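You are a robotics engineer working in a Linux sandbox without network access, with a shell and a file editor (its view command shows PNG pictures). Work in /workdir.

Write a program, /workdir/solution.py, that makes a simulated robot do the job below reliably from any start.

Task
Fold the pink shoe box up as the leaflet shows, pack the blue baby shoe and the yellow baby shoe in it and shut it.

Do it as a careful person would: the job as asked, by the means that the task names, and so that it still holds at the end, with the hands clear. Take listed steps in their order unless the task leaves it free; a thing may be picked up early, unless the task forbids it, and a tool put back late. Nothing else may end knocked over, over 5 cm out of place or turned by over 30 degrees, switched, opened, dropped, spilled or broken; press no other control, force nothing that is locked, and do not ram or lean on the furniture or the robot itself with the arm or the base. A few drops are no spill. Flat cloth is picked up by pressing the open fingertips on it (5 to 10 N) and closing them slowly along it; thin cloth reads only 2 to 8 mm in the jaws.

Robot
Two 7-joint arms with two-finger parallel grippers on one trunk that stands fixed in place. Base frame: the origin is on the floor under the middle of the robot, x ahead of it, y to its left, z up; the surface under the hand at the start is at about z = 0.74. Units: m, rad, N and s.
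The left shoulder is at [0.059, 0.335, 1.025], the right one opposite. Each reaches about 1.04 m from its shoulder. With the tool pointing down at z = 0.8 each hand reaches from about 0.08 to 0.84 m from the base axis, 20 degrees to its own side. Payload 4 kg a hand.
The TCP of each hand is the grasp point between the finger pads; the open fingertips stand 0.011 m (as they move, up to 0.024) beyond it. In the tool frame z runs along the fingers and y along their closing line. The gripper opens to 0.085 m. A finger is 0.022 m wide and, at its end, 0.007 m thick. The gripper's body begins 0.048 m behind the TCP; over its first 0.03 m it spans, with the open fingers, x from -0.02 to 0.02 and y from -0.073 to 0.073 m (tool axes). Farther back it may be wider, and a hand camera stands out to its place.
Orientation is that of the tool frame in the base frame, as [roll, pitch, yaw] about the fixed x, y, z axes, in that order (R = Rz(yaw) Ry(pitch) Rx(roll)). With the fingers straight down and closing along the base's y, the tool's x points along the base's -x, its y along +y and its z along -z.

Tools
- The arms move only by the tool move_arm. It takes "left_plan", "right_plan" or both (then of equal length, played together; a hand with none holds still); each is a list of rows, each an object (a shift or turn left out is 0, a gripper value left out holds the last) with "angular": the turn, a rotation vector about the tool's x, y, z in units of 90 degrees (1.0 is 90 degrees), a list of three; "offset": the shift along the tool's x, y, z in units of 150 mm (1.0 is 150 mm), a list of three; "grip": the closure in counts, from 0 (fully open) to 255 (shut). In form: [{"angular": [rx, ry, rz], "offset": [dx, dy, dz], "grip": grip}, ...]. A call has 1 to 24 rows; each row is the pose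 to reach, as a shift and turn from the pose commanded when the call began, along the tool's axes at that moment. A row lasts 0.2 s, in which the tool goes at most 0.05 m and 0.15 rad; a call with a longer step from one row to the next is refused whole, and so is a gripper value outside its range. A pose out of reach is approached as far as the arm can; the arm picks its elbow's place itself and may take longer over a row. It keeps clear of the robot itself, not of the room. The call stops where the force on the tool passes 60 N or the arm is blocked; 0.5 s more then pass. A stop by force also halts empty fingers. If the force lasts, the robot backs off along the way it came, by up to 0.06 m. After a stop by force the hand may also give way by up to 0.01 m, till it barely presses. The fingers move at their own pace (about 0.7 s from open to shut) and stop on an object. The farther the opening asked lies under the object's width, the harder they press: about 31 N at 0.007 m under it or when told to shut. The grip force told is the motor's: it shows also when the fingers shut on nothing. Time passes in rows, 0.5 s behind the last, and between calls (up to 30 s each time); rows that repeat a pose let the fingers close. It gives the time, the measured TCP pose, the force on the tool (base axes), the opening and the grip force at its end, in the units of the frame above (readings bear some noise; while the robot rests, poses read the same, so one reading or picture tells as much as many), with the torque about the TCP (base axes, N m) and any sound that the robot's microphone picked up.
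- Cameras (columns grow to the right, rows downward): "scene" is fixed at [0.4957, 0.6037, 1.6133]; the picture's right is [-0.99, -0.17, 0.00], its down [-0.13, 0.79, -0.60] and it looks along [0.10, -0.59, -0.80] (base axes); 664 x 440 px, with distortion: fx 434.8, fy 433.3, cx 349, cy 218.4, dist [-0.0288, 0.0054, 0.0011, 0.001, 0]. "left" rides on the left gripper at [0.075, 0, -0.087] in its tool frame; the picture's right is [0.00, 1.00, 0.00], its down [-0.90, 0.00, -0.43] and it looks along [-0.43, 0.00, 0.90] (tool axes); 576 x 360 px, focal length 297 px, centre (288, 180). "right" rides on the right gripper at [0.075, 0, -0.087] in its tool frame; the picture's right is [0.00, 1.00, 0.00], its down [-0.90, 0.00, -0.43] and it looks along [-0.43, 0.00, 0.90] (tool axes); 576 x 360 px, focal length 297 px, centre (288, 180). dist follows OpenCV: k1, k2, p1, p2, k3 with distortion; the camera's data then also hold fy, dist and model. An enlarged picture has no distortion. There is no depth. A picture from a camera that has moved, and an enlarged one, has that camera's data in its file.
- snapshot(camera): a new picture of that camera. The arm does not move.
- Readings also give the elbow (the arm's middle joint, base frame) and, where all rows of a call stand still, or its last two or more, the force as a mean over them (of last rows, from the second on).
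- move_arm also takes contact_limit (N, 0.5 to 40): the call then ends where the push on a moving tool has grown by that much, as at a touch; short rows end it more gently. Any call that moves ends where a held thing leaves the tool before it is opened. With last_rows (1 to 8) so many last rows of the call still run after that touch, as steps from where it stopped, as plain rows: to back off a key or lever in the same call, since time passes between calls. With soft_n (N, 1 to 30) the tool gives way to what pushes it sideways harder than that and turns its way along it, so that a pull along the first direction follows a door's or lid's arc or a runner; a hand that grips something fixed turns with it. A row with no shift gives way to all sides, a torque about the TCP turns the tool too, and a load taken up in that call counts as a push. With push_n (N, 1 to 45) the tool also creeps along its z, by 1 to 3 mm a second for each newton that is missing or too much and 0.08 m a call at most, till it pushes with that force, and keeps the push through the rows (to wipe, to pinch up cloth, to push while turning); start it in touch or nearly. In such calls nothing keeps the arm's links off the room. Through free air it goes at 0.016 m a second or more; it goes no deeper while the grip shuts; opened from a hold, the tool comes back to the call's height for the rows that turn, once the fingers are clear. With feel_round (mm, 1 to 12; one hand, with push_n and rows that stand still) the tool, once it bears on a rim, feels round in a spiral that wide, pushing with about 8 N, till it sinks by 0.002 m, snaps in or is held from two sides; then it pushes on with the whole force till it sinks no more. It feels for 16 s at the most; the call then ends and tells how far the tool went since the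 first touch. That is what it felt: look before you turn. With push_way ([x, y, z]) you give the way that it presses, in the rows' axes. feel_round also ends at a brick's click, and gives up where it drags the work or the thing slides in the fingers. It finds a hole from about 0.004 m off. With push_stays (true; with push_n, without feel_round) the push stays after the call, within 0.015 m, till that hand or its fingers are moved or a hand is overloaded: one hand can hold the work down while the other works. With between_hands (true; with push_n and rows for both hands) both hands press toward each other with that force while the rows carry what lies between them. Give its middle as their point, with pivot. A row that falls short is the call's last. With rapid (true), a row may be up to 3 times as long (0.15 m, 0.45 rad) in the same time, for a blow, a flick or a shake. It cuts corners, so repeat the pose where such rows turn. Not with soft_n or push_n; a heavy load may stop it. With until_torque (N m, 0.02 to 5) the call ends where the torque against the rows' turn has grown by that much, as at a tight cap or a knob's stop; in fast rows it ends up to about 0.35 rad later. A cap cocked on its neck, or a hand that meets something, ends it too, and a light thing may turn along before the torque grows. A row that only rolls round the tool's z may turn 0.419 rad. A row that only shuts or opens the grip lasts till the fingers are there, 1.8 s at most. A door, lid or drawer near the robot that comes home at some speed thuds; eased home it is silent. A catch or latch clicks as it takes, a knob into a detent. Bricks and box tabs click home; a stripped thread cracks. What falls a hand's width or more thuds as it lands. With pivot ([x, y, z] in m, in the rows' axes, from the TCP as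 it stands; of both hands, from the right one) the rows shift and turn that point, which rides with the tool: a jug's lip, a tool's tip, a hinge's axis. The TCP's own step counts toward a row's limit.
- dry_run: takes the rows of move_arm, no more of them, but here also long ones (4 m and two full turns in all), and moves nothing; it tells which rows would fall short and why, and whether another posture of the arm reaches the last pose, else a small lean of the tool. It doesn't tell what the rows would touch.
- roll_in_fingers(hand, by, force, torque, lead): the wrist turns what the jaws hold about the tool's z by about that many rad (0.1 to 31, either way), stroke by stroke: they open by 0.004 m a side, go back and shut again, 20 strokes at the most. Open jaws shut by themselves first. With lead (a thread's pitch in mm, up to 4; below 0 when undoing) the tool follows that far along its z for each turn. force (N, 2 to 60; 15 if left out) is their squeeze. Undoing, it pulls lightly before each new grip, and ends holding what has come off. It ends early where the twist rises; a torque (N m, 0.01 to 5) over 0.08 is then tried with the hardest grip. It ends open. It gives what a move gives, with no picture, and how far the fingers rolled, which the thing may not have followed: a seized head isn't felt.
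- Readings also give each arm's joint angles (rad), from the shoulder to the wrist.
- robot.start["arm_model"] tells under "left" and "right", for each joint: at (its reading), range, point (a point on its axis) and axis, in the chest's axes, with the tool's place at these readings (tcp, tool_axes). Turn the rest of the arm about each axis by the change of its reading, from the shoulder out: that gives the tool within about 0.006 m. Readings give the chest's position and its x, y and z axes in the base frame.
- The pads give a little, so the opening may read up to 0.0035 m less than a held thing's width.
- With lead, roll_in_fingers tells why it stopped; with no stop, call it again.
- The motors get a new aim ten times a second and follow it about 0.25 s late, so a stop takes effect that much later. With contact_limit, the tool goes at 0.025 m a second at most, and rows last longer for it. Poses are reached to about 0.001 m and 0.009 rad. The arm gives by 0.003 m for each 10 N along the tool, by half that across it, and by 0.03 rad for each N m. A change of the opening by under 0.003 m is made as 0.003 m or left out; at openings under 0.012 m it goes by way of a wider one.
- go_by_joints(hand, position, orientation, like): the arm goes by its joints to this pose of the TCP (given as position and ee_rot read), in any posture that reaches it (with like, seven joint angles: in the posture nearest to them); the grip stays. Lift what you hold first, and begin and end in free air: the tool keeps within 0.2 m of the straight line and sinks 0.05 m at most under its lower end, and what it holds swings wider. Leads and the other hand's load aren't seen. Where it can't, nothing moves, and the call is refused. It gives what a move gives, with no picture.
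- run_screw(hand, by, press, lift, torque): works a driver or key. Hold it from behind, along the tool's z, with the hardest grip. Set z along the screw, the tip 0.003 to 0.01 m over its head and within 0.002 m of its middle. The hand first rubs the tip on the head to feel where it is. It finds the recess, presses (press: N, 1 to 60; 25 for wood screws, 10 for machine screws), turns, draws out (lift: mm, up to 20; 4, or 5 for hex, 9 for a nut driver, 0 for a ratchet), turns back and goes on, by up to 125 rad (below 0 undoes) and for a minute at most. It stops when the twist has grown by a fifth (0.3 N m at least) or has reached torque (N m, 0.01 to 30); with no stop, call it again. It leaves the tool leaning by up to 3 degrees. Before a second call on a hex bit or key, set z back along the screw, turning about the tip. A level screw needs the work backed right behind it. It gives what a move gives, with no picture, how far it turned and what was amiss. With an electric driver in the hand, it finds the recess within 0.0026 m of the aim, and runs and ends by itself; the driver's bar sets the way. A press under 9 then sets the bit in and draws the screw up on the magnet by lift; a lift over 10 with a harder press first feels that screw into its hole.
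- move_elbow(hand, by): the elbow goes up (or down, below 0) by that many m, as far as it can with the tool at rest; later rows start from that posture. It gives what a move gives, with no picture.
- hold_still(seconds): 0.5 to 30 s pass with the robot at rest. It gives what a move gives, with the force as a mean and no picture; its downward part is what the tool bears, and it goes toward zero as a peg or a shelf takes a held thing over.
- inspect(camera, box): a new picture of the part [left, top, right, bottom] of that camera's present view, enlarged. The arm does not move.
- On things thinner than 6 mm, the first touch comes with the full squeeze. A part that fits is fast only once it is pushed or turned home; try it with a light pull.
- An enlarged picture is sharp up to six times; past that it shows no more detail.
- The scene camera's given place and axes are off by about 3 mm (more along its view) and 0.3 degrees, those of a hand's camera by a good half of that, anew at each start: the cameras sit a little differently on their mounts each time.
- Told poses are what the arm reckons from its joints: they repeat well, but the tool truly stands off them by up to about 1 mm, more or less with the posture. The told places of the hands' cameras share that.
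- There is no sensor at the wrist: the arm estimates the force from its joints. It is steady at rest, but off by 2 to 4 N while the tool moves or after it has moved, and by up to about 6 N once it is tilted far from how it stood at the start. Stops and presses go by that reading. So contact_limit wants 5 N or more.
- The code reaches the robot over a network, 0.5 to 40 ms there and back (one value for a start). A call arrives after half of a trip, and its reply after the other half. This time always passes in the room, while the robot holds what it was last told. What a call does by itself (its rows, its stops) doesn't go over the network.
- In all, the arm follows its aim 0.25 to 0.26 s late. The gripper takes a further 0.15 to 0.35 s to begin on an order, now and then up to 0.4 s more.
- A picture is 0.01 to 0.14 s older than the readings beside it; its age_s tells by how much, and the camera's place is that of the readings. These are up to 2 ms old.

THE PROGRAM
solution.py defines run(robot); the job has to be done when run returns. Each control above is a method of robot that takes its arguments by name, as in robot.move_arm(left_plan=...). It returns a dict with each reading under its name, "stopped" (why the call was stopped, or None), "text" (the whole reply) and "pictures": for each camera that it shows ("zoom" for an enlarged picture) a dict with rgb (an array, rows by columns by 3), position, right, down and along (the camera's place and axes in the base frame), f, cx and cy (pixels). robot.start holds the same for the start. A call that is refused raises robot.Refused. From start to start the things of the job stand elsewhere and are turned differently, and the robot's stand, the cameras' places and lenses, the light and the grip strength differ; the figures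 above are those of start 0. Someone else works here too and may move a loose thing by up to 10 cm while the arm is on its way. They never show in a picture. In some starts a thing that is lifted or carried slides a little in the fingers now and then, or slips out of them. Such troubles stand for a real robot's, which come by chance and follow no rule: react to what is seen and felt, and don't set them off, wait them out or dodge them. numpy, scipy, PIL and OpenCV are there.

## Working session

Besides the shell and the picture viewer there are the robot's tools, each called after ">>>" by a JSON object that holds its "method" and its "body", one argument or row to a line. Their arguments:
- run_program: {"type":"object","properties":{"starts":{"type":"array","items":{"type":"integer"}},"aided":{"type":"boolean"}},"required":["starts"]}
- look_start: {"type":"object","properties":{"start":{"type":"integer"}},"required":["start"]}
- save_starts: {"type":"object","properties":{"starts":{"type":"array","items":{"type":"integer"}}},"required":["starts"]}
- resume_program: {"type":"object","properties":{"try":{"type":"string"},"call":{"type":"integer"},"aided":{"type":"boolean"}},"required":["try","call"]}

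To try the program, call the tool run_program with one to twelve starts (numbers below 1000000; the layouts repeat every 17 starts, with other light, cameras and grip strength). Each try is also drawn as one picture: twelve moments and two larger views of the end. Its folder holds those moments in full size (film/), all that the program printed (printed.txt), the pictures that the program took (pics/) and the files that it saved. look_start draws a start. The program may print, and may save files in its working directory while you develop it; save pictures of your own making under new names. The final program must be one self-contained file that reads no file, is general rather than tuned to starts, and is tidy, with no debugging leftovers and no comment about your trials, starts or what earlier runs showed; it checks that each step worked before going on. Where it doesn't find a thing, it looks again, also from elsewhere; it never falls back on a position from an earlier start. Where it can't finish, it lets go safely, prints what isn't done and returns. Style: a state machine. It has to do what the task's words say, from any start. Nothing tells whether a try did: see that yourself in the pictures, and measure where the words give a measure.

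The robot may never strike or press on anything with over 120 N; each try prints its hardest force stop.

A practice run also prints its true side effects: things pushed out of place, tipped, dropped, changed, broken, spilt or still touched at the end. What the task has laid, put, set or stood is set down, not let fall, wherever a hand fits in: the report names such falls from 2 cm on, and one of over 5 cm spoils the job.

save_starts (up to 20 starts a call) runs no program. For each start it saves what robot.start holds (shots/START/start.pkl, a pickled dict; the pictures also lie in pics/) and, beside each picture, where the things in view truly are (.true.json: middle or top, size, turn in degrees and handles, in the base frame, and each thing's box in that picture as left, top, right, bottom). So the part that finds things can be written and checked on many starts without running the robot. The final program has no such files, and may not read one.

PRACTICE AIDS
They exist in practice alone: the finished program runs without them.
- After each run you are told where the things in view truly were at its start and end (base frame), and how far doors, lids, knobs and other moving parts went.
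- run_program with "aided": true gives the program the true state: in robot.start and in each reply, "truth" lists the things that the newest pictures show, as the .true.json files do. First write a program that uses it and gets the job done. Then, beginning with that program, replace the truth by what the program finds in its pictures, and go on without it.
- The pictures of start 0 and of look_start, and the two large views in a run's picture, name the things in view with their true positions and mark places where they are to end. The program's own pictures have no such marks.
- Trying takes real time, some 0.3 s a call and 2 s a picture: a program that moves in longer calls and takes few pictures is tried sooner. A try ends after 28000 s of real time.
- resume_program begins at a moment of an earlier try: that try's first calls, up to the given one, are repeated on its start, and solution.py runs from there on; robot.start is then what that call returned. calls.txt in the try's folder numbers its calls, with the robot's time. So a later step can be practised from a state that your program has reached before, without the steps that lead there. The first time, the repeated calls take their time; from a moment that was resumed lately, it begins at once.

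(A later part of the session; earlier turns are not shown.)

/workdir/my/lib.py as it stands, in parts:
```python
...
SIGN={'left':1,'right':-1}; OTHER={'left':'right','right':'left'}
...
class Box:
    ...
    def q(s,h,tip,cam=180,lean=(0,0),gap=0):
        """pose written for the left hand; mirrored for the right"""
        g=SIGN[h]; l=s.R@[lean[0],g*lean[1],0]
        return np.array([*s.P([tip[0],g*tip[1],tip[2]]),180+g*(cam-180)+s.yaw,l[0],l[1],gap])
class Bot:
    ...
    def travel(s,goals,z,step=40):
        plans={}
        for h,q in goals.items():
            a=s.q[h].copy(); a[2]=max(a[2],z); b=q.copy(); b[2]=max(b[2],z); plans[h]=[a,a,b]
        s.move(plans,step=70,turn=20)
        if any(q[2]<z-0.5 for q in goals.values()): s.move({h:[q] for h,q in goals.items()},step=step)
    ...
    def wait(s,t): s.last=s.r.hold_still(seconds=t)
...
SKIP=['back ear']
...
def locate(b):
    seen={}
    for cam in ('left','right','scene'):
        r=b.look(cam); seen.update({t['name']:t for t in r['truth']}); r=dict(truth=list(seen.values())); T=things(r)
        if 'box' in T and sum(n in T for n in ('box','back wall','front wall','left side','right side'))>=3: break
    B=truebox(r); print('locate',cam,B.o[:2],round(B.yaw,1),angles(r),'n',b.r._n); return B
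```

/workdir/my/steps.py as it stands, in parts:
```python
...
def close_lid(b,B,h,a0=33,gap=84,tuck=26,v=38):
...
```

```bash
cd /workdir && cat my/steps.py && for f in e6 e7 e8; do echo "#### $f"; cat my/$f.py; done; cat my/mk.sh
```

```text
def hold(b,B,h,u,v,cam=180,lean=(0,10),z=100,w=-9):
    b.travel({h:B.q(h,(u,v,12),cam,lean)},B.o[2]+z)
    b.move({h:[B.q(h,(u,v,w),cam,lean)]},step=7)
def fold_over(b,B,h,u,hinge,width,top,dwell=5):
    def edge(v,w,lean): return B.q(h,(u,hinge+v+10.6*cos(lean),w-10.6*sin(lean)),270,(0,lean))
    def at(th,r,off,lean): return edge(r*cos(th)+off*sin(th),1.5+r*sin(th)-off*cos(th),lean)
    r=width-9
    b.travel({h:edge(width+8,10,0)},B.o[2]+100)
    b.move({h:[edge(width+8,-0.5,0),edge(r,-0.5,0)]+[at(th,r,1.5-2*min(1,th/10)+0.3,0) for th in range(5,61,5)]},step=6)
    b.move({h:[at(55,width+4.5,4,0),edge(width+6,25,12),edge(width+6,10.5,25),edge(width-8,10.5,25),at(40,r,1.5,35)]},step=12)
    over=[at(th,r,1.5,min(35,35-(th-110)*0.35)) for th in list(range(50,top-5,12))+[top]]
    b.move({h:over},step=12)
    b.wait(dwell); rep(b,B,h,'over')
    b.move({h:over[-2:3:-2]+[at(75,r,6,35)]},step=25)
def side(b,B,h): fold_over(b,B,h,-25,96.5,53.5,153)
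def wing(b,B,h): fold_over(b,B,h,218,91.8,45.2,165)
def ear(b,B,h,end,sd=89,last=150,r=45,gap=7,z=20):
    # the ear lies loosely between the jaws, which turn about its crease
    up=np.array([0,cos(sd),sin(sd)]); inw=np.array([0,-sin(sd),cos(sd)]); out=np.array([end,0,0.])
    o=np.array([end*70.7,96.5,1.5])
    def at(ph,gap,z=z,push=0): return B.q(h,o+(out*cos(ph)+inw*sin(ph))*r+up*z+inw*push,270+end*(90-ph),(0,90-sd),gap)
    b.travel({h:at(-8,44)},B.o[2]+75)
    b.move({h:[at(-6,gap)]*4+[at(ph,gap) for ph in np.linspace(0,last,11)]},step=50,turn=20,hold=1)
    b.wait(3.5); rep(b,B,h,'ear')
    b.move({h:[at(ph,gap,push=p) for ph,p in ((135,0),(120,1),(105,2),(92,2),(92,2))]+[at(90,24,push=2)]*4+[at(90,24,75)]},step=50,turn=20)
def square(b,B,goal):
    n=int(max(abs(B.yaw-goal.yaw)/3,np.linalg.norm(B.o-goal.o)/15))+1
    way=[Box(B.o+(goal.o-B.o)*k/n,B.yaw+(goal.yaw-B.yaw)*k/n) for k in range(n+1)]
    def at(X,h,out,w=-0.3): return X.q(h,(0,160.6+out,w),270,(0,0),70)
    b.travel({h:at(B,h,9,15) for h in SIGN},B.o[2]+100)
    b.move({h:[at(B,h,9),at(B,h,-4)] for h in SIGN},step=6,hold=1)
    for h in SIGN: rep(b,B,h,'squeeze')
    b.move({h:[at(X,h,-4) for X in way]+[at(goal,h,-4),at(goal,h,-1),at(goal,h,5),at(goal,h,5,20),at(goal,h,5,120)] for h in SIGN})
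def seat(b,B,h,v=32):
    o=OTHER[h]
    def pinch(gap,w=21): return B.q(h,(-70,v+3,w),270,(0,20),gap)
    b.move({o:[B.q(o,(35,27,30),360,(28,0)),B.q(o,(60,40,90),360,(28,0))],h:[B.q(h,(-69.5,v,21),270,(0,0),12)]},hold=1)
    b.move({o:[B.q(o,(20,110,100),450,(10,28)),B.q(o,(-69,110,100),450,(0,28)),B.q(o,(-69,62,72),450,(0,28))],h:[pinch(12)]},step=60,turn=18)
    for w in (52,44):
        b.move({o:[B.q(o,(-69,62,w),450,(0,28))]},step=5,hold=1); rep(b,B,o,'press'); ang(b,h,'press')
    b.move({h:[pinch(0)]},hold=3); rep(b,B,h,'pinch'); ang(b,h,'pinch')
    b.move({o:[B.q(o,(-69,66,70),450,(0,28)),B.q(o,(-69,110,120),450,(0,28))],h:[pinch(30)]*2+[B.q(h,(-70,v+20,100),270,(0,20),30)]},step=20)
def dirn(a): return np.array([-cos(a),sin(a)])
def chain(a1,psi,s):
    return np.array([-74.1,1.5])+53.1*dirn(a1)+7*dirn(min(a1+82,a1+(psi-a1)*0.85))+(s-7)*dirn(psi)+1.5*dirn(psi-90)
def hook_front(b,B,h,v=32,pre=6):
    o=OTHER[h]; held=b.q[o].copy(); brace=held.copy(); brace[:3]+=B.R@[-6,0,0]
    def face(p): return B.q(h,(p[0]-10.6,v,p[1]),180)
    def edge(a,f,lead,d): return face(chain(a,a+f,57.6)+lead*dirn(a+180)+[1,-d])
    b.travel({h:face((-195,10))},B.o[2]+90)
    b.move({h:[face((-195,-0.3)),face((-184.7,-0.3)),face((-184.7+pre,-0.3))],o:[held,held,brace]},step=5)
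    b.move({h:[face(chain(0,f,55)+[p-2.5,-0.5]) for f,p in ((8,7),(16,9),(24,10),(32,10),(40,9))],o:[brace]},step=4)
    b.move({h:[face((-190,28)),face((-191,0.5))],o:[held]},step=10)
    b.move({h:[face((-177,0.5)),edge(5,18,7,8),edge(10,28,6,8),edge(16,40,5,8)],o:[brace]},step=5)
    b.move({h:[edge(22,54,4,9),edge(26,64,4,12)],o:[brace,held]},step=5)
    rep(b,B,h,'hook'); ang(b,o,'hook')
def roll_front(b,B,h,v=32,s=45,top=80):
    def face(p): return B.q(h,(p[0]-10.6,v,p[1]),180)
    def at(a,f): return face(chain(a,a+f,s)+2*dirn(a+180)+[1,0])
    b.move({h:[at(a,f) for a,f in ((32,76),(40,85),(50,91))]},step=6)
    b.move({h:[at(a,f) for a,f in ((60,95),(70,98),(top,100))]},step=6)
    rep(b,B,h,'up'); ang(b,OTHER[h],'up')
    def pose(p,gap): return B.q(h,(p[0]-gap/2,v,p[1]),270,(0,0),gap)
    p=chain(top,top+100,s)+[0,-2.5]
    b.move({h:[pose(p,0)]})
    b.move({h:[pose(p,g) for g in np.linspace(8,p[0]+104,8)]},step=5)
    def down(a,psi,out):
        p=np.array([-74.1,1.5])+53.1*dirn(a)+7*dirn(a+70)+37*dirn(psi)+1.5*dirn(psi-90)+2.5*dirn(psi+90)
        return pose(p,p[0]-out)
    for way in ([(top,188,-104),(top,198,-102),(top,208,-96)],[(82,215,-84),(85,225,-80),(87,235,-78)],[(88,245,-77),(89,255,-76)]):
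        b.move({h:[down(*x) for x in way]},step=5)
        rep(b,B,h,'down')
    b.move({h:[B.q(h,(-69,v,19),270,(0,0),0)]},step=6,hold=4)
    rep(b,B,h,'pinch'); ang(b,OTHER[h],'pinch')
def flap(b,B,h,top=100,dwell=1):
    hinge=265.1; width=44.5; v=30
    o=OTHER[h]; hold(b,B,o,139,-15,180,(-15,8),w=-7)
    held=b.q[o].copy(); brace=held.copy(); brace[:3]+=B.R@[6,0,0]
    def edge(u,w): return B.q(h,(hinge+u+10.6,v,w),180)
    def at(th,r,off): return edge(r*cos(th)+off*sin(th),1.5+r*sin(th)-off*cos(th))
    r=width-9
    b.travel({h:edge(width+8,10)},B.o[2]+100)
    b.move({h:[edge(width+8,-0.5),edge(width,-0.5),edge(r,-0.5)]+[at(th,r,1.5-2*min(1,th/10)+0.3) for th in range(5,61,5)],o:[held,held,brace]},step=6)
    def hook(th): return edge(width*cos(th)+1.5*sin(th)-2,1.5+width*sin(th)-12)
    off=[at(55,width+4.5,4),edge(width+6,25)]; v=60
    b.move({h:off+[edge(width+6,8),edge(width-4,8)]+[hook(th) for th in (35,50,65,80)]+[at(top+4,33,1.5)],o:[held]},step=10)
    b.wait(dwell); rep(b,B,h,'over'); ang(b,h,'flap')
    b.move({h:[hook(70),hook(45),edge(38,60)]},step=25)
def lidpt(a,psi,s,n=0):
    # point s along the lid from its hinge and n toward its inner side; a: back wall angle, psi: lid direction
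    return np.array([74.1+53*cos(a)+s*cos(psi)-n*sin(psi),1.5+53*sin(a)+s*sin(psi)+n*cos(psi)])
def lift_lid(b,B,h,top=84,lean=19):
    def at(a,gap,back=0):
        p=lidpt(a,a,80+back*sin(lean),18+back*cos(lean))
        return B.q(h,(p[0],90.3-back*0.06,p[1]),180,(lean-a,-4),gap)
    b.travel({h:at(0,36,45)},B.o[2]+100)
    b.move({h:[at(0,36)]+[at(0,0)]*5},step=15); rep(b,B,h,'wing')
    b.move({h:[at(a,0) for a in np.linspace(0,top,13)]},step=25); b.wait(4); rep(b,B,h,'raised'); ang(b,OTHER[h],'raised')
    b.move({h:[at(a,0) for a in np.linspace(top,44,5)]+[at(44,36)]*4+[at(44,36,50)]},step=25)
def close_lid(b,B,h,a0=33,gap=84,tuck=26,v=38):
    o=OTHER[h]
    def finger(p,lean,spin=0):
        # p: middle of the outer finger's end
        half=gap/2+3; d=half*sin(spin)
        return B.q(h,(p[0]+d*cos(lean),v-half*cos(spin),p[1]-d*sin(lean)),180+spin,(lean,0),gap)
    def along(lean): return np.array([cos(lean),-sin(lean)])
    def down(lean): return np.array([-sin(lean),-cos(lean)])
    def corner(a,d,lean,pre=1): return finger(lidpt(a,a,138,-1.5)+(10.6-pre)*along(lean)+d*down(lean),lean)
    def push(psi,s,lean,spin=0): return finger(lidpt(90,psi,s,-1.5)+(10.6*cos(spin)+3.5*sin(spin))*along(lean),lean,spin)
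    def clamp(e):
        lean=e+8; return finger(np.array([75.6,42])-(gap+3)*along(lean),lean,90)
    def face(u,w,lean,side=28,gap=56): return B.q(o,(u-10.6*cos(lean),-side,w-10.6*sin(lean)),180,(-lean,0),gap)
    def stop(back): return face(-75.6-back,42,15,0,80)
    def fold(f):
        p=lidpt(90,180-tuck,138)+44.5*np.array([cos(180-tuck+f),sin(180-tuck+f)]); return face(p[0]-1,max(61,p[1]-12),6)
    b.travel({o:stop(14),h:corner(a0,22,-5,-24)},B.o[2]+185)
    b.move({o:[stop(0)],h:[corner(a0,22,0,-14)]},step=10); rep(b,B,o,'stop'); ang(b,o,'stop')
    b.move({h:[corner(a,d,l) for a,d,l in zip(np.linspace(a0,70,5),np.linspace(22,15,5),np.linspace(0,14,5))]},step=15); rep(b,B,h,'a70'); ang(b,o,'a70')
    b.move({h:[corner(80,17,18)]+[push(p,r,l) for p,r,l in ((92,116,22),(98,104,26),(104,92,30),(110,84,32),(118,82,34))]},step=15)
    rep(b,B,h,'half'); rep(b,B,o,'half'); ang(b,o,'half')
    b.move({h:[push(118+k,82,34,15*k) for k in range(1,7)]},step=25); rep(b,B,h,'spun'); ang(b,o,'spun')
    b.move({o:[face(-112,42,15),face(-112,80,6),face(-112,95,6)],h:[push(124,82,34,90),push(134,82,34,90),push(144,82,34,90),clamp(tuck)]},step=15)
    rep(b,B,h,'clamp'); r=ang(b,o,'clamp')
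    if things(r).get('back wall',{'now':90})['now']<75 or np.linalg.norm(np.array(things(r)['box']['centre'][:2])*1000-B.o[:2])>15: raise SystemExit('lost')
    b.move({o:[face(-100,95,6)]+[fold(f) for f in (40,50,60,70,80,90,98,104,109)]},step=8); rep(b,B,o,'tuck'); rep(b,B,h,'tuck'); ang(b,o,'tuck')
    b.move({h:[clamp(e) for e in (22,18,14)]},step=6); rep(b,B,o,'in'); rep(b,B,h,'in'); ang(b,o,'in')
    b.move({o:[face(-72,62,10),face(-115,62,14)]},step=10); ang(b,o,'in')
    for e in (6,0,-4):
        b.move({h:[clamp(e)]},step=5); rep(b,B,h,f'lid{e}'); ang(b,o,f'lid{e}')
    b.wait(8)
    up=b.q[h].copy(); up[:3]+=B.R@[3,0,9]; far=up.copy(); far[:3]+=B.R@[8,0,40]
    b.move({h:[up,far]},step=6); ang(b,o,'free')
def pack(b,B,h,name):
    g=SIGN[h]
    b.travel({h:B.q(h,(0,230,220),200,(0,0),70)},B.o[2]+220)
    for cam in (h,'scene',OTHER[h]):
        T=things(b.look(cam))
        if name in T: break
    c=np.array(T[name]['centre'])*1000; cam=180+g*((g*(T[name]['yaw']-180)+20)%180-20)
    def at(w,gap): return np.array([c[0],c[1],B.o[2]+w,cam,0,0,gap])
    b.travel({h:at(50,75)},B.o[2]+120)
    b.move({h:[at(9,75)]+[at(9,0)]*5},step=20); rep(b,B,h,'grip'); w=b.last[h+'_grip_width']*1000
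    b.q[h][6]=w; b.q[h][:3]=b.tip(h)
    def put(z,gap): return B.q(h,(5,35,z),180,(0,0),gap)
    grip=w-9
    b.move({h:[at(9,grip),at(110,grip),put(110,grip),put(25,grip)]},step=35,turn=12); rep(b,B,h,'over')
    b.move({h:[put(12,grip)]},step=7,hold=1); rep(b,B,h,'down')
    b.move({h:[put(12,w+10)]*4+[put(120,w+10)]},step=30); r=b.look(h); print(things(r).get(name))
#### e6
REPLICA=dict(o=(545,-54),yaw=39)
VIEW=dict(views=[(200,35)],centre=(-50,130,50),scale=0.9)
def run(robot):
    b=Bot(robot); B=truebox(robot.start); print(B.o,B.yaw); SKIP.clear()
    G=Box([min(385,B.o[0]-15),np.clip(B.o[1],-20,20),740],0); square(b,B,G)
    B=locate(b); print('goal',G.o)
    for h in ('left','right'):
        o=OTHER[h]
        b.travel({h:B.q(h,(-25,170,100),270),o:B.q(o,(30,35,100),180,(0,10))},840)
        hold(b,B,o,30,35)
        side(b,B,h)
    for h in ('right','left'):
        o=OTHER[h]
        b.travel({k:B.q(k,(-20,160,110),250,(0,3),44*(k==h)) for k in SIGN},830); B=locate(b)
        b.travel({h:B.q(h,(-110,110,90),180,(0,3),44),o:B.q(o,(205,60,90),360,(8,10))},830)
        hold(b,B,o,205,60,360,(8,10),z=0,w=-5)
        for end in (-1,1): ear(b,B,h,end)
    SKIP.append('back ear')
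    h='left';o='right'
    b.travel({h:B.q(h,(-195,90,120),180),o:B.q(o,(25,90,120),360,(28,0))},860); B=locate(b); SKIP.extend(['ear','side'])
    hold(b,B,o,26,27,360,(28,0),z=60,w=-11)
    hook_front(b,B,h); roll_front(b,B,h); seat(b,B,h)
    for h in ('left','right'):
        o=OTHER[h]
        b.travel({k:B.q(k,(100,160,130),250) for k in SIGN},860); B=locate(b)
        b.travel({h:B.q(h,(218,160,100),270),o:B.q(o,(158,40,100),180,(0,10))},840)
        hold(b,B,o,158,40)
        wing(b,B,h)
    b.travel({k:B.q(k,(100,160,150),250) for k in SIGN},860); B=locate(b)
#### e7
REPLICA=dict(o=(390,-20),yaw=0,sets={'side':88,'ear':88,'front wall':90,'wall top':90,'inner wall':90,'wing':95},shoes=[(395,15,0),(395,-55,0)])
VIEW=dict(views=[(270,8)],centre=(60,0,90),scale=1.05)
def run(robot):
    b=Bot(robot); B=locate(b); SKIP.clear(); SKIP.extend(['front ear'])
    if B.o[1]>0:
        h='left'
        b.travel({h:B.q(h,(-66,20,75),270)},860)
        for w in (54,50,46):
            b.move({h:[B.q(h,(-66,20,w),270)]},step=5,hold=1); rep(b,B,h,'press'); click='click' in b.last['text']; ang(b,h,'press')
            if click: break
        b.travel({k:B.q(k,(100,160,150),250) for k in SIGN},860); B=locate(b)
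    h='left' if B.o[1]>0 else 'right'; o=OTHER[h]
    b.travel({h:B.q(h,(300,55,100),180),o:B.q(o,(137,30,100),180,(-15,15))},840)
    SKIP.extend(['side','ear','wall top','inner wall','front wall'])
    flap(b,B,h)
    h,o=o,h
    b.travel({h:B.q(h,(139,130,110),180),o:B.q(o,(200,130,110),180)},850)
    b.travel({h:B.q(h,(212,100,120),180),o:B.q(o,(-30,30,100),180,(-6,8))},840); B=locate(b)
    hold(b,B,o,-30,30,180,(-6,8))
    lift_lid(b,B,h)
    b.travel({k:B.q(k,(0,190,220),230) for k in SIGN},960); B=locate(b)
    if 'left_elbow' in b.last:
        for k,name in (('left','blue baby shoe'),('right','yellow baby shoe')):
            pack(b,B,k,name); b.travel({k:B.q(k,(0,190,220),230)},960)
        B=locate(b)
    close_lid(b,B,o)
    SKIP.clear()
    b.travel({k:B.q(k,(0,190,200),250) for k in SIGN},900); b.wait(20); B=locate(b)
#### e8
def run(robot):
    b=Bot(robot); B=locate(b); SKIP.extend(['side','ear','wall top','inner wall','front wall'])
    close_lid(b,B,'right')
    SKIP.clear()
    b.travel({k:B.q(k,(0,190,200),250) for k in SIGN},900); b.wait(20); B=locate(b)
#!/bin/bash
cd /workdir; cat my/lib.py "$@" > solution.py
```

```bash
cd /workdir; wc my/*.py
```

```text
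   31    87  1695 my/e1.py
   27    53  1558 my/e2.py
   15    35   704 my/e3.py
   23    53  1113 my/e4.py
   17    33  1157 my/e5.py
   29    68  1398 my/e6.py
   28    83  1484 my/e7.py
    5    17   240 my/e8.py
   20    75   896 my/geo.py
  129   510  7507 my/lib.py
   40    99  2045 my/rect.py
  176   923 14836 my/replica.py
   10    30   496 my/rr.py
  148   460 10014 my/steps.py
   10    58   659 my/summ.py
   10    33   415 my/tile.py
  718  2617 46217 total
```

```bash
cd /workdir && cat my/replica.py my/rr.py
```

```text
"""Offline stand-in for the robot (my own rough model), for checking paths and clearances."""
import numpy as np, mujoco, cv2, pickle, sys
from scipy.spatial.transform import Rotation as Rot
from scipy.spatial import ConvexHull
from PIL import Image
def reach(gap): return 24-56.93+np.sqrt(57.15**2-(gap/2-5)**2)
def mir(P): return [(u,-v) for u,v in P]
def sym(P): return P+mir(P)
EAR=[(70.7,99.3),(130.7,99.3),(130.7,137.5),(111,147.8),(70.7,147.8)]
WING=[(134,91.8),(136,101),(142,110),(152,119),(167,128),(183,137),(242,137),(259,91.8)]
SIDE=[(-70.7,96.5),(70.7,96.5),(70.7,150),(-70.7,150)]
FE=[(-u,v) for u,v in EAR]
PAN=[('box',None,(0,0),None,sym([(-74.1,96.5),(74.1,96.5)]),0),
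('left side','box',(0,96.5),(1,0,0),SIDE,141),('right side','box',(0,-96.5),(-1,0,0),mir(SIDE),141),
('left back ear','left side',(70.7,123),(0,-1,0),EAR,49),('right back ear','right side',(70.7,-123),(0,-1,0),mir(EAR),49),
('left front ear','left side',(-70.7,123),(0,1,0),FE,49),('right front ear','right side',(-70.7,-123),(0,1,0),mir(FE),49),
('front wall','box',(-74.1,0),(0,1,0),sym([(-74.1,97.8),(-127.2,97.8)]),195),
('wall top','front wall',(-127.2,0),(0,1,0),sym([(-127.2,94),(-134.1,94)]),188),
('inner wall','wall top',(-134.1,0),(0,1,0),sym([(-134.1,94),(-184.7,91)]),188),
('back wall','box',(74.1,0),(0,-1,0),sym([(74.1,97.2),(127.1,97.2)]),195),
('lid','back wall',(127.1,0),(0,-1,0),sym([(127.1,92),(265.1,92)]),185),
('left lid wing','lid',(196,91.8),(1,0,0),WING,125),('right lid wing','lid',(196,-91.8),(-1,0,0),mir(WING),125),
('lid flap','lid',(265.1,0),(0,-1,0),sym([(265.1,88),(309.6,82)]),176)]
def S(a): return ' '.join('%.6g'%x for x in np.ravel(a))
def build(o,yaw,shoes):
    assets=[]
    def mesh(n,V): assets.append(f'<mesh name="{n}" vertex="{S(np.array(V)*1e-3)}"/>')
    def body(name,pp):
        n,par,piv,ax,out,L=[p for p in PAN if p[0]==name][0]
        mesh(n,[(u-piv[0],v-piv[1],w) for u,v in out for w in (-1.5,1.5)])
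        j=f'<joint name="{n}" axis="{S(ax)}" stiffness="1" damping="{L*1e-5}" armature="2e-5"/>' if par else '<freejoint/>'
        pos=S(np.array([piv[0]-pp[0],piv[1]-pp[1],0])*1e-3) if par else S(np.array([o[0],o[1],741.5])*1e-3)
        return f'<body name="{n}" pos="{pos}" euler="0 0 {0 if par else yaw}">{j}<geom name="{n}" type="mesh" mesh="{n}" density="170" friction="0.45" rgba="0.9 0.55 0.65 1"/>'+''.join(body(p[0],piv) for p in PAN if p[1]==n)+'</body>'
    box=body('box',(0,0)); hands='';act=''
    for s,t in ((1,'p'),(-1,'m')):
        mesh('pad'+t,[(x*10.6,s*y,z) for x in (-1,1) for y,z in ((0,0),(4.5,0),(7.2,-3),(7.2,-37.5),(0,-37.5))])
        mesh('back'+t,[(x*7.5,s*y,z) for x in (-1,1) for y,z in ((6,-5),(11,-5),(13,-10),(13,-40),(6,-40))])
        mesh('knuck'+t,[(x*13.5,s*y,z) for x in (-1,1) for y,z in ((1,-38),(13,-36),(31,-43),(33,-53),(1,-50))])
    for i,h in enumerate(('left','right')):
        G=lambda n,a,c='0.25 0.25 0.28 1': f'<geom name="{h} {n}" {a} contype="{2<<i}" conaffinity="1" priority="1" friction="0.8" mass="0.01" rgba="{c}"/>'
        B=lambda n,lo,hi: G(n,f'type="box" pos="{S((np.array(lo)+hi)/2e3)}" size="{S((np.array(hi)-lo)/2e3)}"')
        f=''
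        for s,t in ((1,'p'),(-1,'m')):
            f+=f'<body name="{h}f{t}" gravcomp="1"><joint name="{h}y{t}" type="slide" axis="0 {s} 0" armature="0.3" damping="40"/><joint name="{h}z{t}" type="slide" axis="0 0 1" armature="0.3" damping="100"/>'+G('pad'+t,f'type="mesh" mesh="pad{t}"','0.6 0.6 0.65 1')+G('back'+t,f'type="mesh" mesh="back{t}"')+G('knuck'+t,f'type="mesh" mesh="knuck{t}"')+'</body>'
            f+=G('outer'+t,'type="box" size="0.015 0.006 0.03" pos="0 0.01 0" euler="10 0 0"')+G('inner'+t,'type="box" size="0.0195 0.006 0.033" pos="0 0.01 0" euler="10 0 0"')
            act+=f'<position name="{h}y{t}" joint="{h}y{t}" kp="9000" forcerange="-31 31"/><position name="{h}z{t}" joint="{h}z{t}" kp="30000"/>'
        js=''.join(f'<joint name="{h}t{k}" type="slide" axis="{S(np.eye(3)[k])}" armature="1" damping="60"/>' for k in range(3))+''.join(f'<joint name="{h}r{k}" axis="{S(np.eye(3)[k])}" armature="0.02" damping="2"/>' for k in range(3))
        act+=''.join(f'<position name="{h}t{k}" joint="{h}t{k}" kp="{(1300,1300,2300)[k]}"/>' for k in range(3))+''.join(f'<position name="{h}r{k}" joint="{h}r{k}" kp="60"/>' for k in range(3))
        hands+=f'<body name="{h}0" gravcomp="1">{js}<inertial pos="0 0 0" mass="0.1" diaginertia="1e-3 1e-3 1e-3"/><body name="{h}" euler="180 0 0" gravcomp="1">'+B('palm',(-20,-38,-103),(20,38,-48))+G('base','type="cylinder" size="0.04 0.11" pos="0 0 -0.213"','0.85 0.85 0.85 1')+B('pod',(-57,-18,-120),(-30,18,-85))+B('cam',(66,-14,-115),(98,14,-84))+B('module',(30,-45,-167),(80,45,-140))+f+'</body></body>'
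    sh=''.join(f'<body name="shoe{k}" pos="{x/1e3} {y/1e3} 0.7555" euler="0 0 {a}"><freejoint/><geom name="shoe{k}" type="box" size="0.0525 0.022 0.0155" mass="0.03" rgba="{c} 1"/></body>' for k,((x,y,a),c) in enumerate(zip(shoes,('0.3 0.5 0.9','0.9 0.8 0.2'))))
    lf=Rot.from_euler('z',yaw,degrees=True).apply([0.37+0.078,0,0.134])+[o[0]/1e3,o[1]/1e3,0.74]
    xml=f'''<mujoco><option timestep="0.001" integrator="implicitfast" cone="elliptic" impratio="5"><flag midphase="disable" multiccd="enable"/></option>
    <default><geom solref="0.004 1" solimp="0.95 0.99 0.0005"/></default><asset>{''.join(assets)}</asset><worldbody>
    <geom name="table" type="plane" pos="0 0 0.74" size="2 2 0.1" friction="0.5"/>
    <body pos="{S(lf)}" euler="0 0 {yaw}"><geom name="leaflet" type="box" size="0.002 0.21 0.155" euler="0 30 0" rgba="0.9 0.9 0.85 1"/></body>{box}{hands}{sh}</worldbody><actuator>{act}</actuator></mujoco>'''
    return mujoco.MjModel.from_xml_string(xml)
class Replica:
    class Refused(Exception): pass
    def __init__(s,o=(441,15),yaw=0,shoes=(),sets=None,ratio=0.6,My=1.0):
        s.m=m=build(o,yaw,shoes); s.d=d=mujoco.MjData(m); s._n=0; s.o=np.array([o[0],o[1],740])/1e3; s.yaw=yaw; s.ratio=ratio; s.My=My
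        s.names=[p[0] for p in PAN[1:]]; s.L=np.array([p[5] for p in PAN[1:]])*1e-3
        s.j=np.array([m.joint(n).id for n in s.names]); s.a=m.jnt_qposadr[s.j]
        s.rest=np.zeros(len(s.j)); s.mx=np.zeros(len(s.j)); s.latched=False; s.frames=[]; s.nextf=0; s.every=None; s.views=[(200,30)]
        for n,a in (sets or {}).items():
            for k,nn in enumerate(s.names):
                if nn.endswith(n): s.rest[k]=a; s.mx[k]=a/ratio; d.qpos[s.a[k]]=np.radians(a)
        s.cmd={}; s.gap={}; s.gaim={}; s.eul={}; s.seen={}
        for h,y in (('left',0.2),('right',-0.2)):
            s.cmd[h]=(np.array([0.45,y,1.0]),np.diag([-1.,1,-1])); s.gap[h]=s.gaim[h]=85.; s.eul[h]=np.array([0,0,np.pi])
            s.aim(h,*s.cmd[h])
        for i in range(m.nu): d.qpos[m.jnt_qposadr[m.actuator_trnid[i,0]]]=d.ctrl[i]
        s.hg={h:[g for g in range(m.ngeom) if (m.geom(g).name or '').startswith(h+' ') and m.geom_contype[g]>1] for h in s.cmd}
        s.crease(); mujoco.mj_forward(m,d); s.start=s.read(True); s.start['pictures']={'scene':None}
    def aim(s,h,p,R):
        m,d=s.m,s.d
        e=Rot.from_matrix(R@np.diag([1,-1,-1])).as_euler('XYZ'); e[2]=s.eul[h][2]+(e[2]-s.eul[h][2]+np.pi)%(2*np.pi)-np.pi; s.eul[h]=e
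        i=m.actuator(h+'t0').id; d.ctrl[i:i+3]=p; d.ctrl[i+3:i+6]=e
        s.gap[h]+=np.clip(s.gaim[h]-s.gap[h],-1.2,1.2); g=s.gap[h]
        ga=max(0,(d.joint(h+'yp').qpos[0]+d.joint(h+'ym').qpos[0])*1e3) if d.time>0 else g; z=reach(min(ga,85)); k=ga/85
        for sg,t in ((1,'p'),(-1,'m')):
            d.actuator(h+'y'+t).ctrl=g/2e3; d.actuator(h+'z'+t).ctrl=z/1e3
            for n,A,Bv in (('outer',(ga/2+26,z-48),(60+8*np.sin(k*np.pi/2),-62-26*k)),('inner',(ga/2+7,z-44),(13,-78))):
                A=np.array(A);Bv=np.array(Bv); gm=m.geom(f'{h} {n}{t}'); c=(A+Bv)/2e3; gm.pos=[0,sg*c[0],c[1]]
                a=np.arctan2(-sg*(A-Bv)[0],(A-Bv)[1]); gm.quat=[np.cos(a/2),np.sin(a/2),0,0]; gm.size[2]=np.linalg.norm(A-Bv)/2e3+0.004
    def crease(s):
        th=np.degrees(s.d.qpos[s.a]); s.mx=np.maximum(s.mx,np.abs(th))
        e=8.7+(1.04-s.ratio)*np.maximum(0,s.mx-8.7)
        s.rest=np.clip(s.rest,th-e,th+9)
        lim=th-np.maximum(8.7,(1-s.ratio)*s.mx); s.rest+=np.maximum(0,lim-s.rest)*0.01/3
        s.m.jnt_stiffness[s.j]=s.My*s.L/np.radians(e); s.m.qpos_spring[s.a]=np.radians(s.rest)
        k=[s.names.index(n) for n in ('front wall','wall top','inner wall')]
        if not s.latched and abs(th[k].sum()-270)<4 and abs(th[k[0]]-90)<5: s.latched=True; print('   [click]')
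        if s.latched: s.m.jnt_stiffness[s.j[k]]=8; s.m.qpos_spring[s.a[k]]=np.pi/2
    def run(s,T,path=None):
        m,d=s.m,s.d; N=int(round(T/0.01))
        for i in range(N):
            for h in s.cmd:
                if path and h in path:
                    (p0,R0),(p1,R1),w=path[h]; k=(i+1)/N; s.aim(h,p0+(p1-p0)*k,R0@Rot.from_rotvec(w*k).as_matrix())
                elif s.gap[h]!=s.gaim[h] or i==0: s.aim(h,*s.cmd[h])
            s.crease(); mujoco.mj_step(m,d,10)
            if i%5==0: s.watch()
            if s.every and d.time>=s.nextf: s.nextf=d.time+s.every; s.shot()
        dm=min((mujoco.mj_geomDistance(m,d,a,b,0.04,None),a,b) for a in s.hg['left'] for b in s.hg['right'] if np.linalg.norm(d.geom_xpos[a]-d.geom_xpos[b])<m.geom_rbound[a]+m.geom_rbound[b]+0.04) if any(np.linalg.norm(d.geom_xpos[a]-d.geom_xpos[b])<m.geom_rbound[a]+m.geom_rbound[b]+0.04 for a in s.hg['left'] for b in s.hg['right']) else (1,0,0)
        if dm[0]<0.03:
            k='NEAR '+m.geom(dm[1]).name+'/'+m.geom(dm[2]).name; s.seen[k]=min(s.seen.get(k,99),dm[0]*1e3)
    def watch(s):
        m,d=s.m,s.d; f=np.zeros(6); tot={}
        for i in range(d.ncon):
            a,b=d.contact.geom[i]
            if m.geom_contype[a]>1 or m.geom_contype[b]>1:
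                if m.geom_contype[a]<=1: a,b=b,a
                mujoco.mj_contactForce(m,d,i,f); k=m.geom(a).name.replace('left ','L').replace('right ','R')+'>'+m.geom(b).name; tot[k]=tot.get(k,0)+f[0]
        for k,v in tot.items(): s.seen[k]=max(s.seen.get(k,0),v)
    def read(s,truth=False):
        m,d=s.m,s.d; r={'stopped':None,'text':'time:','time':round(d.time,1),'pictures':{}}
        for h in s.cmd:
            r[h+'_position']=d.body(h).xpos.copy(); r[h+'_ee_rot']=Rot.from_matrix(d.body(h).xmat.reshape(3,3)).as_euler('xyz')
            i=m.actuator(h+'t0').id; r[h+'_force']=-d.actuator_force[i:i+3].copy(); r[h+'_grip_width']=max(0,d.joint(h+'yp').qpos[0]+d.joint(h+'ym').qpos[0])
        if truth:
            R=d.body('box').xmat.reshape(3,3)
            r['truth']=[dict(name='pink shoe box',centre=np.round(d.body('box').xpos,3).tolist(),yaw=round(np.degrees(np.arctan2(R[1,0],R[0,0]))-90,1),tilt=round(np.degrees(np.arccos(min(1,R[2,2])))))]
            for n,a in zip(s.names,s.a): r['truth'].append(dict(name='pink shoe box '+n,now=np.degrees(d.qpos[a]),pivot=d.body(n).xpos.copy(),centre=d.geom(n).xpos.copy()))
        return r
    def done(s):
        s._n+=1
        if s.seen and s.verbose: print('     .',s._n,' '.join(f'{k}:{v:.0f}' for k,v in s.seen.items() if s.verbose>1 or 'pad' not in k or 'leaf' in k or 'shoe' in k or v>35)) if (s.verbose>1 or any('pad' not in k or 'leaf' in k or 'shoe' in k or v>35 for k,v in s.seen.items())) else None
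        s.seen={}
    verbose=1
    def move_arm(s,left_plan=None,right_plan=None,**kw):
        plans={h:p for h,p in (('left',left_plan),('right',right_plan)) if p}; base=dict(s.cmd)
        for i in range(len(next(iter(plans.values())))):
            path={}
            for h,p in plans.items():
                p0,R0=base[h]; new=(p0+R0@np.array(p[i]['offset'])*0.15,R0@Rot.from_rotvec(np.array(p[i]['angular'])*np.pi/2).as_matrix())
                w=Rot.from_matrix(s.cmd[h][1].T@new[1]).as_rotvec()
                if max(np.linalg.norm(new[0]-s.cmd[h][0])/0.05,np.linalg.norm(w)/0.15)>(3 if kw.get('rapid') else 1): raise s.Refused('step')
                D=np.linalg.norm(new[0]-new[1][:,2]*0.3095-[0.06,0.335 if h=='left' else -0.335,1.025])*1e3
                if D>715: s.seen['REACH '+h]=max(D,s.seen.get('REACH '+h,0))
                if D<255: s.seen['FOLD '+h]=min(D,s.seen.get('FOLD '+h,999))
                path[h]=(s.cmd[h],new,w); s.cmd[h]=new; s.gaim[h]=85-p[i]['grip']/3 if p[i]['grip']<255 else -7
            s.run(0.2,path)
        s.run(0.5); s.done(); return s.read()
    def hold_still(s,seconds): s.run(seconds); s.done(); return s.read()
    def snapshot(s,camera):
        s._n+=1; r=s.read(True); r['pictures']={camera:{'rgb':np.zeros((4,4,3),'u1')}}; s.shot(); return r
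    def shot(s):
        for az,el in s.views: s.frames.append(s.draw(az,el))
    scale=1.25; centre=(30,0,70)
    def draw(s,az,el,W=400,H=300):
        m,d=s.m,s.d; az=np.radians(az+s.yaw); el=np.radians(el)
        z=np.array([np.cos(az)*np.cos(el),np.sin(az)*np.cos(el),np.sin(el)]); x=np.array([-np.sin(az),np.cos(az),0]); C=np.array([x,-np.cross(z,x),z])
        c0=s.o+Rot.from_euler('z',s.yaw,degrees=True).apply(s.centre)/1e3
        im=np.full((H,W,3),(70,110,90),'u1'); zb=np.full((H,W),-1e9)
        for g in range(1,m.ngeom):
            t=m.geom_type[g]; sz=m.geom_size[g]
            if m.geom(g).name=='leaflet' and np.cos(az-np.radians(s.yaw))>0.3: continue
            if t==7: k=m.geom_dataid[g]; V=m.mesh_vert[m.mesh_vertadr[k]:m.mesh_vertadr[k]+m.mesh_vertnum[k]]
            elif t==6: V=np.array([(a,b,c) for a in (-1,1) for b in (-1,1) for c in (-1,1)])*sz
            else: V=np.array([(sz[0]*np.cos(a),sz[0]*np.sin(a),c*sz[1]) for a in np.arange(10)*0.628 for c in (-1,1)])
            P=((V@d.geom_xmat[g].reshape(3,3).T+d.geom_xpos[g]-c0)@C.T)*1e3*s.scale+[W/2,H/2,0]
            hull=ConvexHull(P)
            for f,eq in zip(hull.simplices,hull.equations):
                if eq[2]<1e-3: continue
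                T=P[f]; lo=np.clip(np.floor(T[:,:2].min(0)).astype(int),0,[W,H]); hi=np.clip(np.ceil(T[:,:2].max(0)).astype(int)+1,0,[W,H])
                if (hi<=lo).any(): continue
                mk=np.zeros((hi[1]-lo[1],hi[0]-lo[0]),'u1'); cv2.fillConvexPoly(mk,np.round((T[:,:2]-lo)*16).astype('i4'),1,8,4)
                yy,xx=np.mgrid[lo[1]:hi[1],lo[0]:hi[0]]; zz=np.clip(-(eq[0]*xx+eq[1]*yy+eq[3])/eq[2],T[:,2].min(),T[:,2].max())
                sl=np.s_[lo[1]:hi[1],lo[0]:hi[0]]; ok=(mk>0)&(zz>zb[sl]); zb[sl][ok]=zz[ok]
                im[sl][ok]=m.geom_rgba[g,:3]*255*np.clip(0.6+0.4*(eq[:3]@[0.5,-0.6,0.62]),0.25,1)
        e=cv2.morphologyEx(np.clip(zb,-1e4,1e4).astype('f4'),cv2.MORPH_GRADIENT,np.ones((2,2)))>8; im[e]=im[e]//3
        cv2.putText(im,f'{s._n} {d.time:.1f}s',(3,13),0,0.45,(255,255,0),1); return im
    def save(s,name='/workdir/my/t.png',cols=4,sel=None):
        F=s.frames if sel is None else s.frames[sel]
        if not F: return
        F=F+[F[0]*0]*(-len(F)%cols); Image.fromarray(np.vstack([np.hstack(F[i:i+cols]) for i in range(0,len(F),cols)])).save(name)
import sys,os,time; sys.path.insert(0,'/workdir/my')
from replica import Replica
os.makedirs('/tmp/rr',exist_ok=True)
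src=''.join(open('/workdir/'+f).read() for f in ['my/lib.py','my/steps.py']+sys.argv[1:2])
os.chdir('/tmp/rr'); G={}; exec(compile(src,'x','exec'),G); G['zoom']=lambda b,*a,**k:b.look()
r=Replica(**G.get('REPLICA',{}))
for k,v in G.get('VIEW',{}).items(): setattr(r,k,v)
t=time.time()
try: G['run'](r)
finally: r.save(); print('real',round(time.time()-t),'sim',round(r.d.time))
```

```bash
cd /workdir && sed -i 's/,shoes=\[(395,15,0),(395,-55,0)\])/)/' my/e7.py && cat > my/e8.py <<'EOF'
REPLICA=dict(o=(390,-20),yaw=0,sets={'side':88,'ear':88,'front wall':90,'wall top':90,'inner wall':90,'wing':95,'back wall':44,'lid flap':54},shoes=[(395,15,0),(395,-55,0)])
VIEW=dict(views=[(270,8)],centre=(60,0,90),scale=1.05)
def run(robot):
    b=Bot(robot); B=locate(b); SKIP.extend(['side','ear','wall top','inner wall','front wall'])
    close_lid(b,B,'right')
    SKIP.clear()
    b.travel({k:B.q(k,(0,190,200),250) for k in SIGN},900); b.wait(20); B=locate(b)
EOF
python3 my/rr.py my/e8.py
```

```text
   [click]
locate left [390. -20.] 0.0 back_wall=44 front_wall=90 inner_wall=90 Lfront_ear=88 Llid_wing=95 Lside=88 lid_flap=54 Rfront_ear=88 Rlid_wing=95 Rside=88 wall_top=90 | box [0.39, -0.02, 0.742] -90.0 tilt 0 n 1
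stop l tip [-85.8  -0.   39.3] cmd [-85.8   0.   39.3] F [ 0. -0.  0.] w 80.0 n 4 t 4.1
stop n 5 back_wall=40 Llid_wing=95 lid_flap=54 Rlid_wing=95 | box [0.39, -0.02, 0.741] -90.2 tilt 0
     . 6 Rinnerp>lid flap:0
a70 r tip [147.    7.1 163.5] cmd [146.5   7.  163.6] F [ 0.6  0.2 -0.1] w 84.0 n 6 t 7.2
a70 n 7 back_wall=66 Llid_wing=95 lid=4 lid_flap=54 Rlid_wing=95 | box [0.39, -0.02, 0.743] -90.3 tilt 1
half r tip [ 46.8   7.  122.4] cmd [ 45.7   7.  121.7] F [ 1.5 -0.1  1.6] w 84.0 n 8 t 10.1
half l tip [-86.3  -0.   39.4] cmd [-85.8   0.   39.3] F [-0.6 -0.   0.3] w 80.0 n 8 t 10.1
half n 9 back_wall=91 Llid_wing=95 lid=26 lid_flap=54 Rlid_wing=95 | box [0.389, -0.02, 0.741] -90.0 tilt 0
spun r tip [ 70.7 -38.7  96.7] cmd [ 69.7 -38.   96.2] F [ 1.4 -0.9  1.2] w 83.9 n 10 t 14.2
spun n 11 back_wall=90 Llid_wing=95 lid=31 lid_flap=54 Rlid_wing=95 | box [0.389, -0.019, 0.741] -89.9 tilt 0
clamp r tip [ 41.7 -38.2  66.3] cmd [ 40.8 -38.   65.5] F [ 1.2 -0.3  1.8] w 84.0 n 12 t 16.5
clamp n 13 back_wall=90 Llid_wing=95 lid=62 lid_flap=54 Rlid_wing=95 | box [0.387, -0.018, 0.741] -90.2 tilt 0
     . 14 Linnerp>lid flap:2 Linnerm>lid flap:1
tuck l tip [-71.1 -28.2  59.3] cmd [-66.9 -28.   59.9] F [-5.5 -0.3 -1.3] w 56.0 n 14 t 19.2
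tuck r tip [ 44.8 -38.2  67.6] cmd [ 40.8 -38.   65.5] F [ 5.3 -0.3  4.9] w 83.8 n 14 t 19.2
tuck n 15 back_wall=87 Llid_wing=95 lid=64 lid_flap=100 Rlid_wing=95 | box [0.387, -0.019, 0.741] -90.0 tilt 0
     . 16 Linnerp>lid flap:4 Linnerm>lid flap:6 NEAR left pod/right outerm:0
in l tip [-74.  -28.3  57.6] cmd [-66.9 -28.   59.9] F [-9.2 -0.4 -5.2] w 56.0 n 16 t 20.3
in r tip [ 42.1 -37.6  63.5] cmd [ 36.7 -38.   57.7] F [ 7.3  0.5 13.4] w 83.8 n 16 t 20.3
in n 17 back_wall=86 Llid_wing=95 lid=75 lid_flap=102 Rlid_wing=95 | box [0.385, -0.018, 0.741] -89.9 tilt 0
     . 18 Linnerp>lid flap:2 Linnerm>lid flap:2
in n 19 back_wall=86 Llid_wing=95 lid=79 lid_flap=93 Rlid_wing=95 | box [0.384, -0.019, 0.741] -90.3 tilt 0
lid6 r tip [ 36.  -38.4  53.2] cmd [ 34.8 -38.   52.2] F [ 1.5 -0.5  2.5] w 83.9 n 20 t 23.1
lid6 n 21 back_wall=87 Llid_wing=95 lid=87 lid_flap=90 Rlid_wing=95 | box [0.384, -0.019, 0.741] -90.4 tilt 0
lid0 r tip [ 35.  -38.4  48.7] cmd [ 34.  -38.   47.8] F [ 1.3 -0.5  2. ] w 83.9 n 22 t 24.0
lid0 n 23 back_wall=87 Llid_wing=95 lid=93 lid_flap=85 Rlid_wing=95 | box [0.383, -0.019, 0.741] -90.5 tilt 0
lid-4 r tip [ 35.6 -39.   48.4] cmd [ 33.7 -38.   44.9] F [ 2.6 -1.3  8.1] w 83.8 n 24 t 24.7
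lid-4 n 25 back_wall=88 Llid_wing=95 lid=95 lid_flap=83 Rlid_wing=95 | box [0.385, -0.02, 0.741] -90.6 tilt 0
free n 28 back_wall=88 Llid_wing=95 lid=95 lid_flap=83 Rlid_wing=95 | box [0.391, -0.022, 0.741] -92.0 tilt 0
locate left [391.9 -23.3] -2.1 back_wall=87 front_wall=90 inner_wall=90 Lback_ear=89 Lfront_ear=90 Llid_wing=95 Lside=90 lid=93 lid_flap=86 Rback_ear=89 Rfront_ear=90 Rlid_wing=95 Rside=90 wall_top=90 | box [0.392, -0.023, 0.741] -92.1 tilt 0 n 31
real 14 sim 57
```

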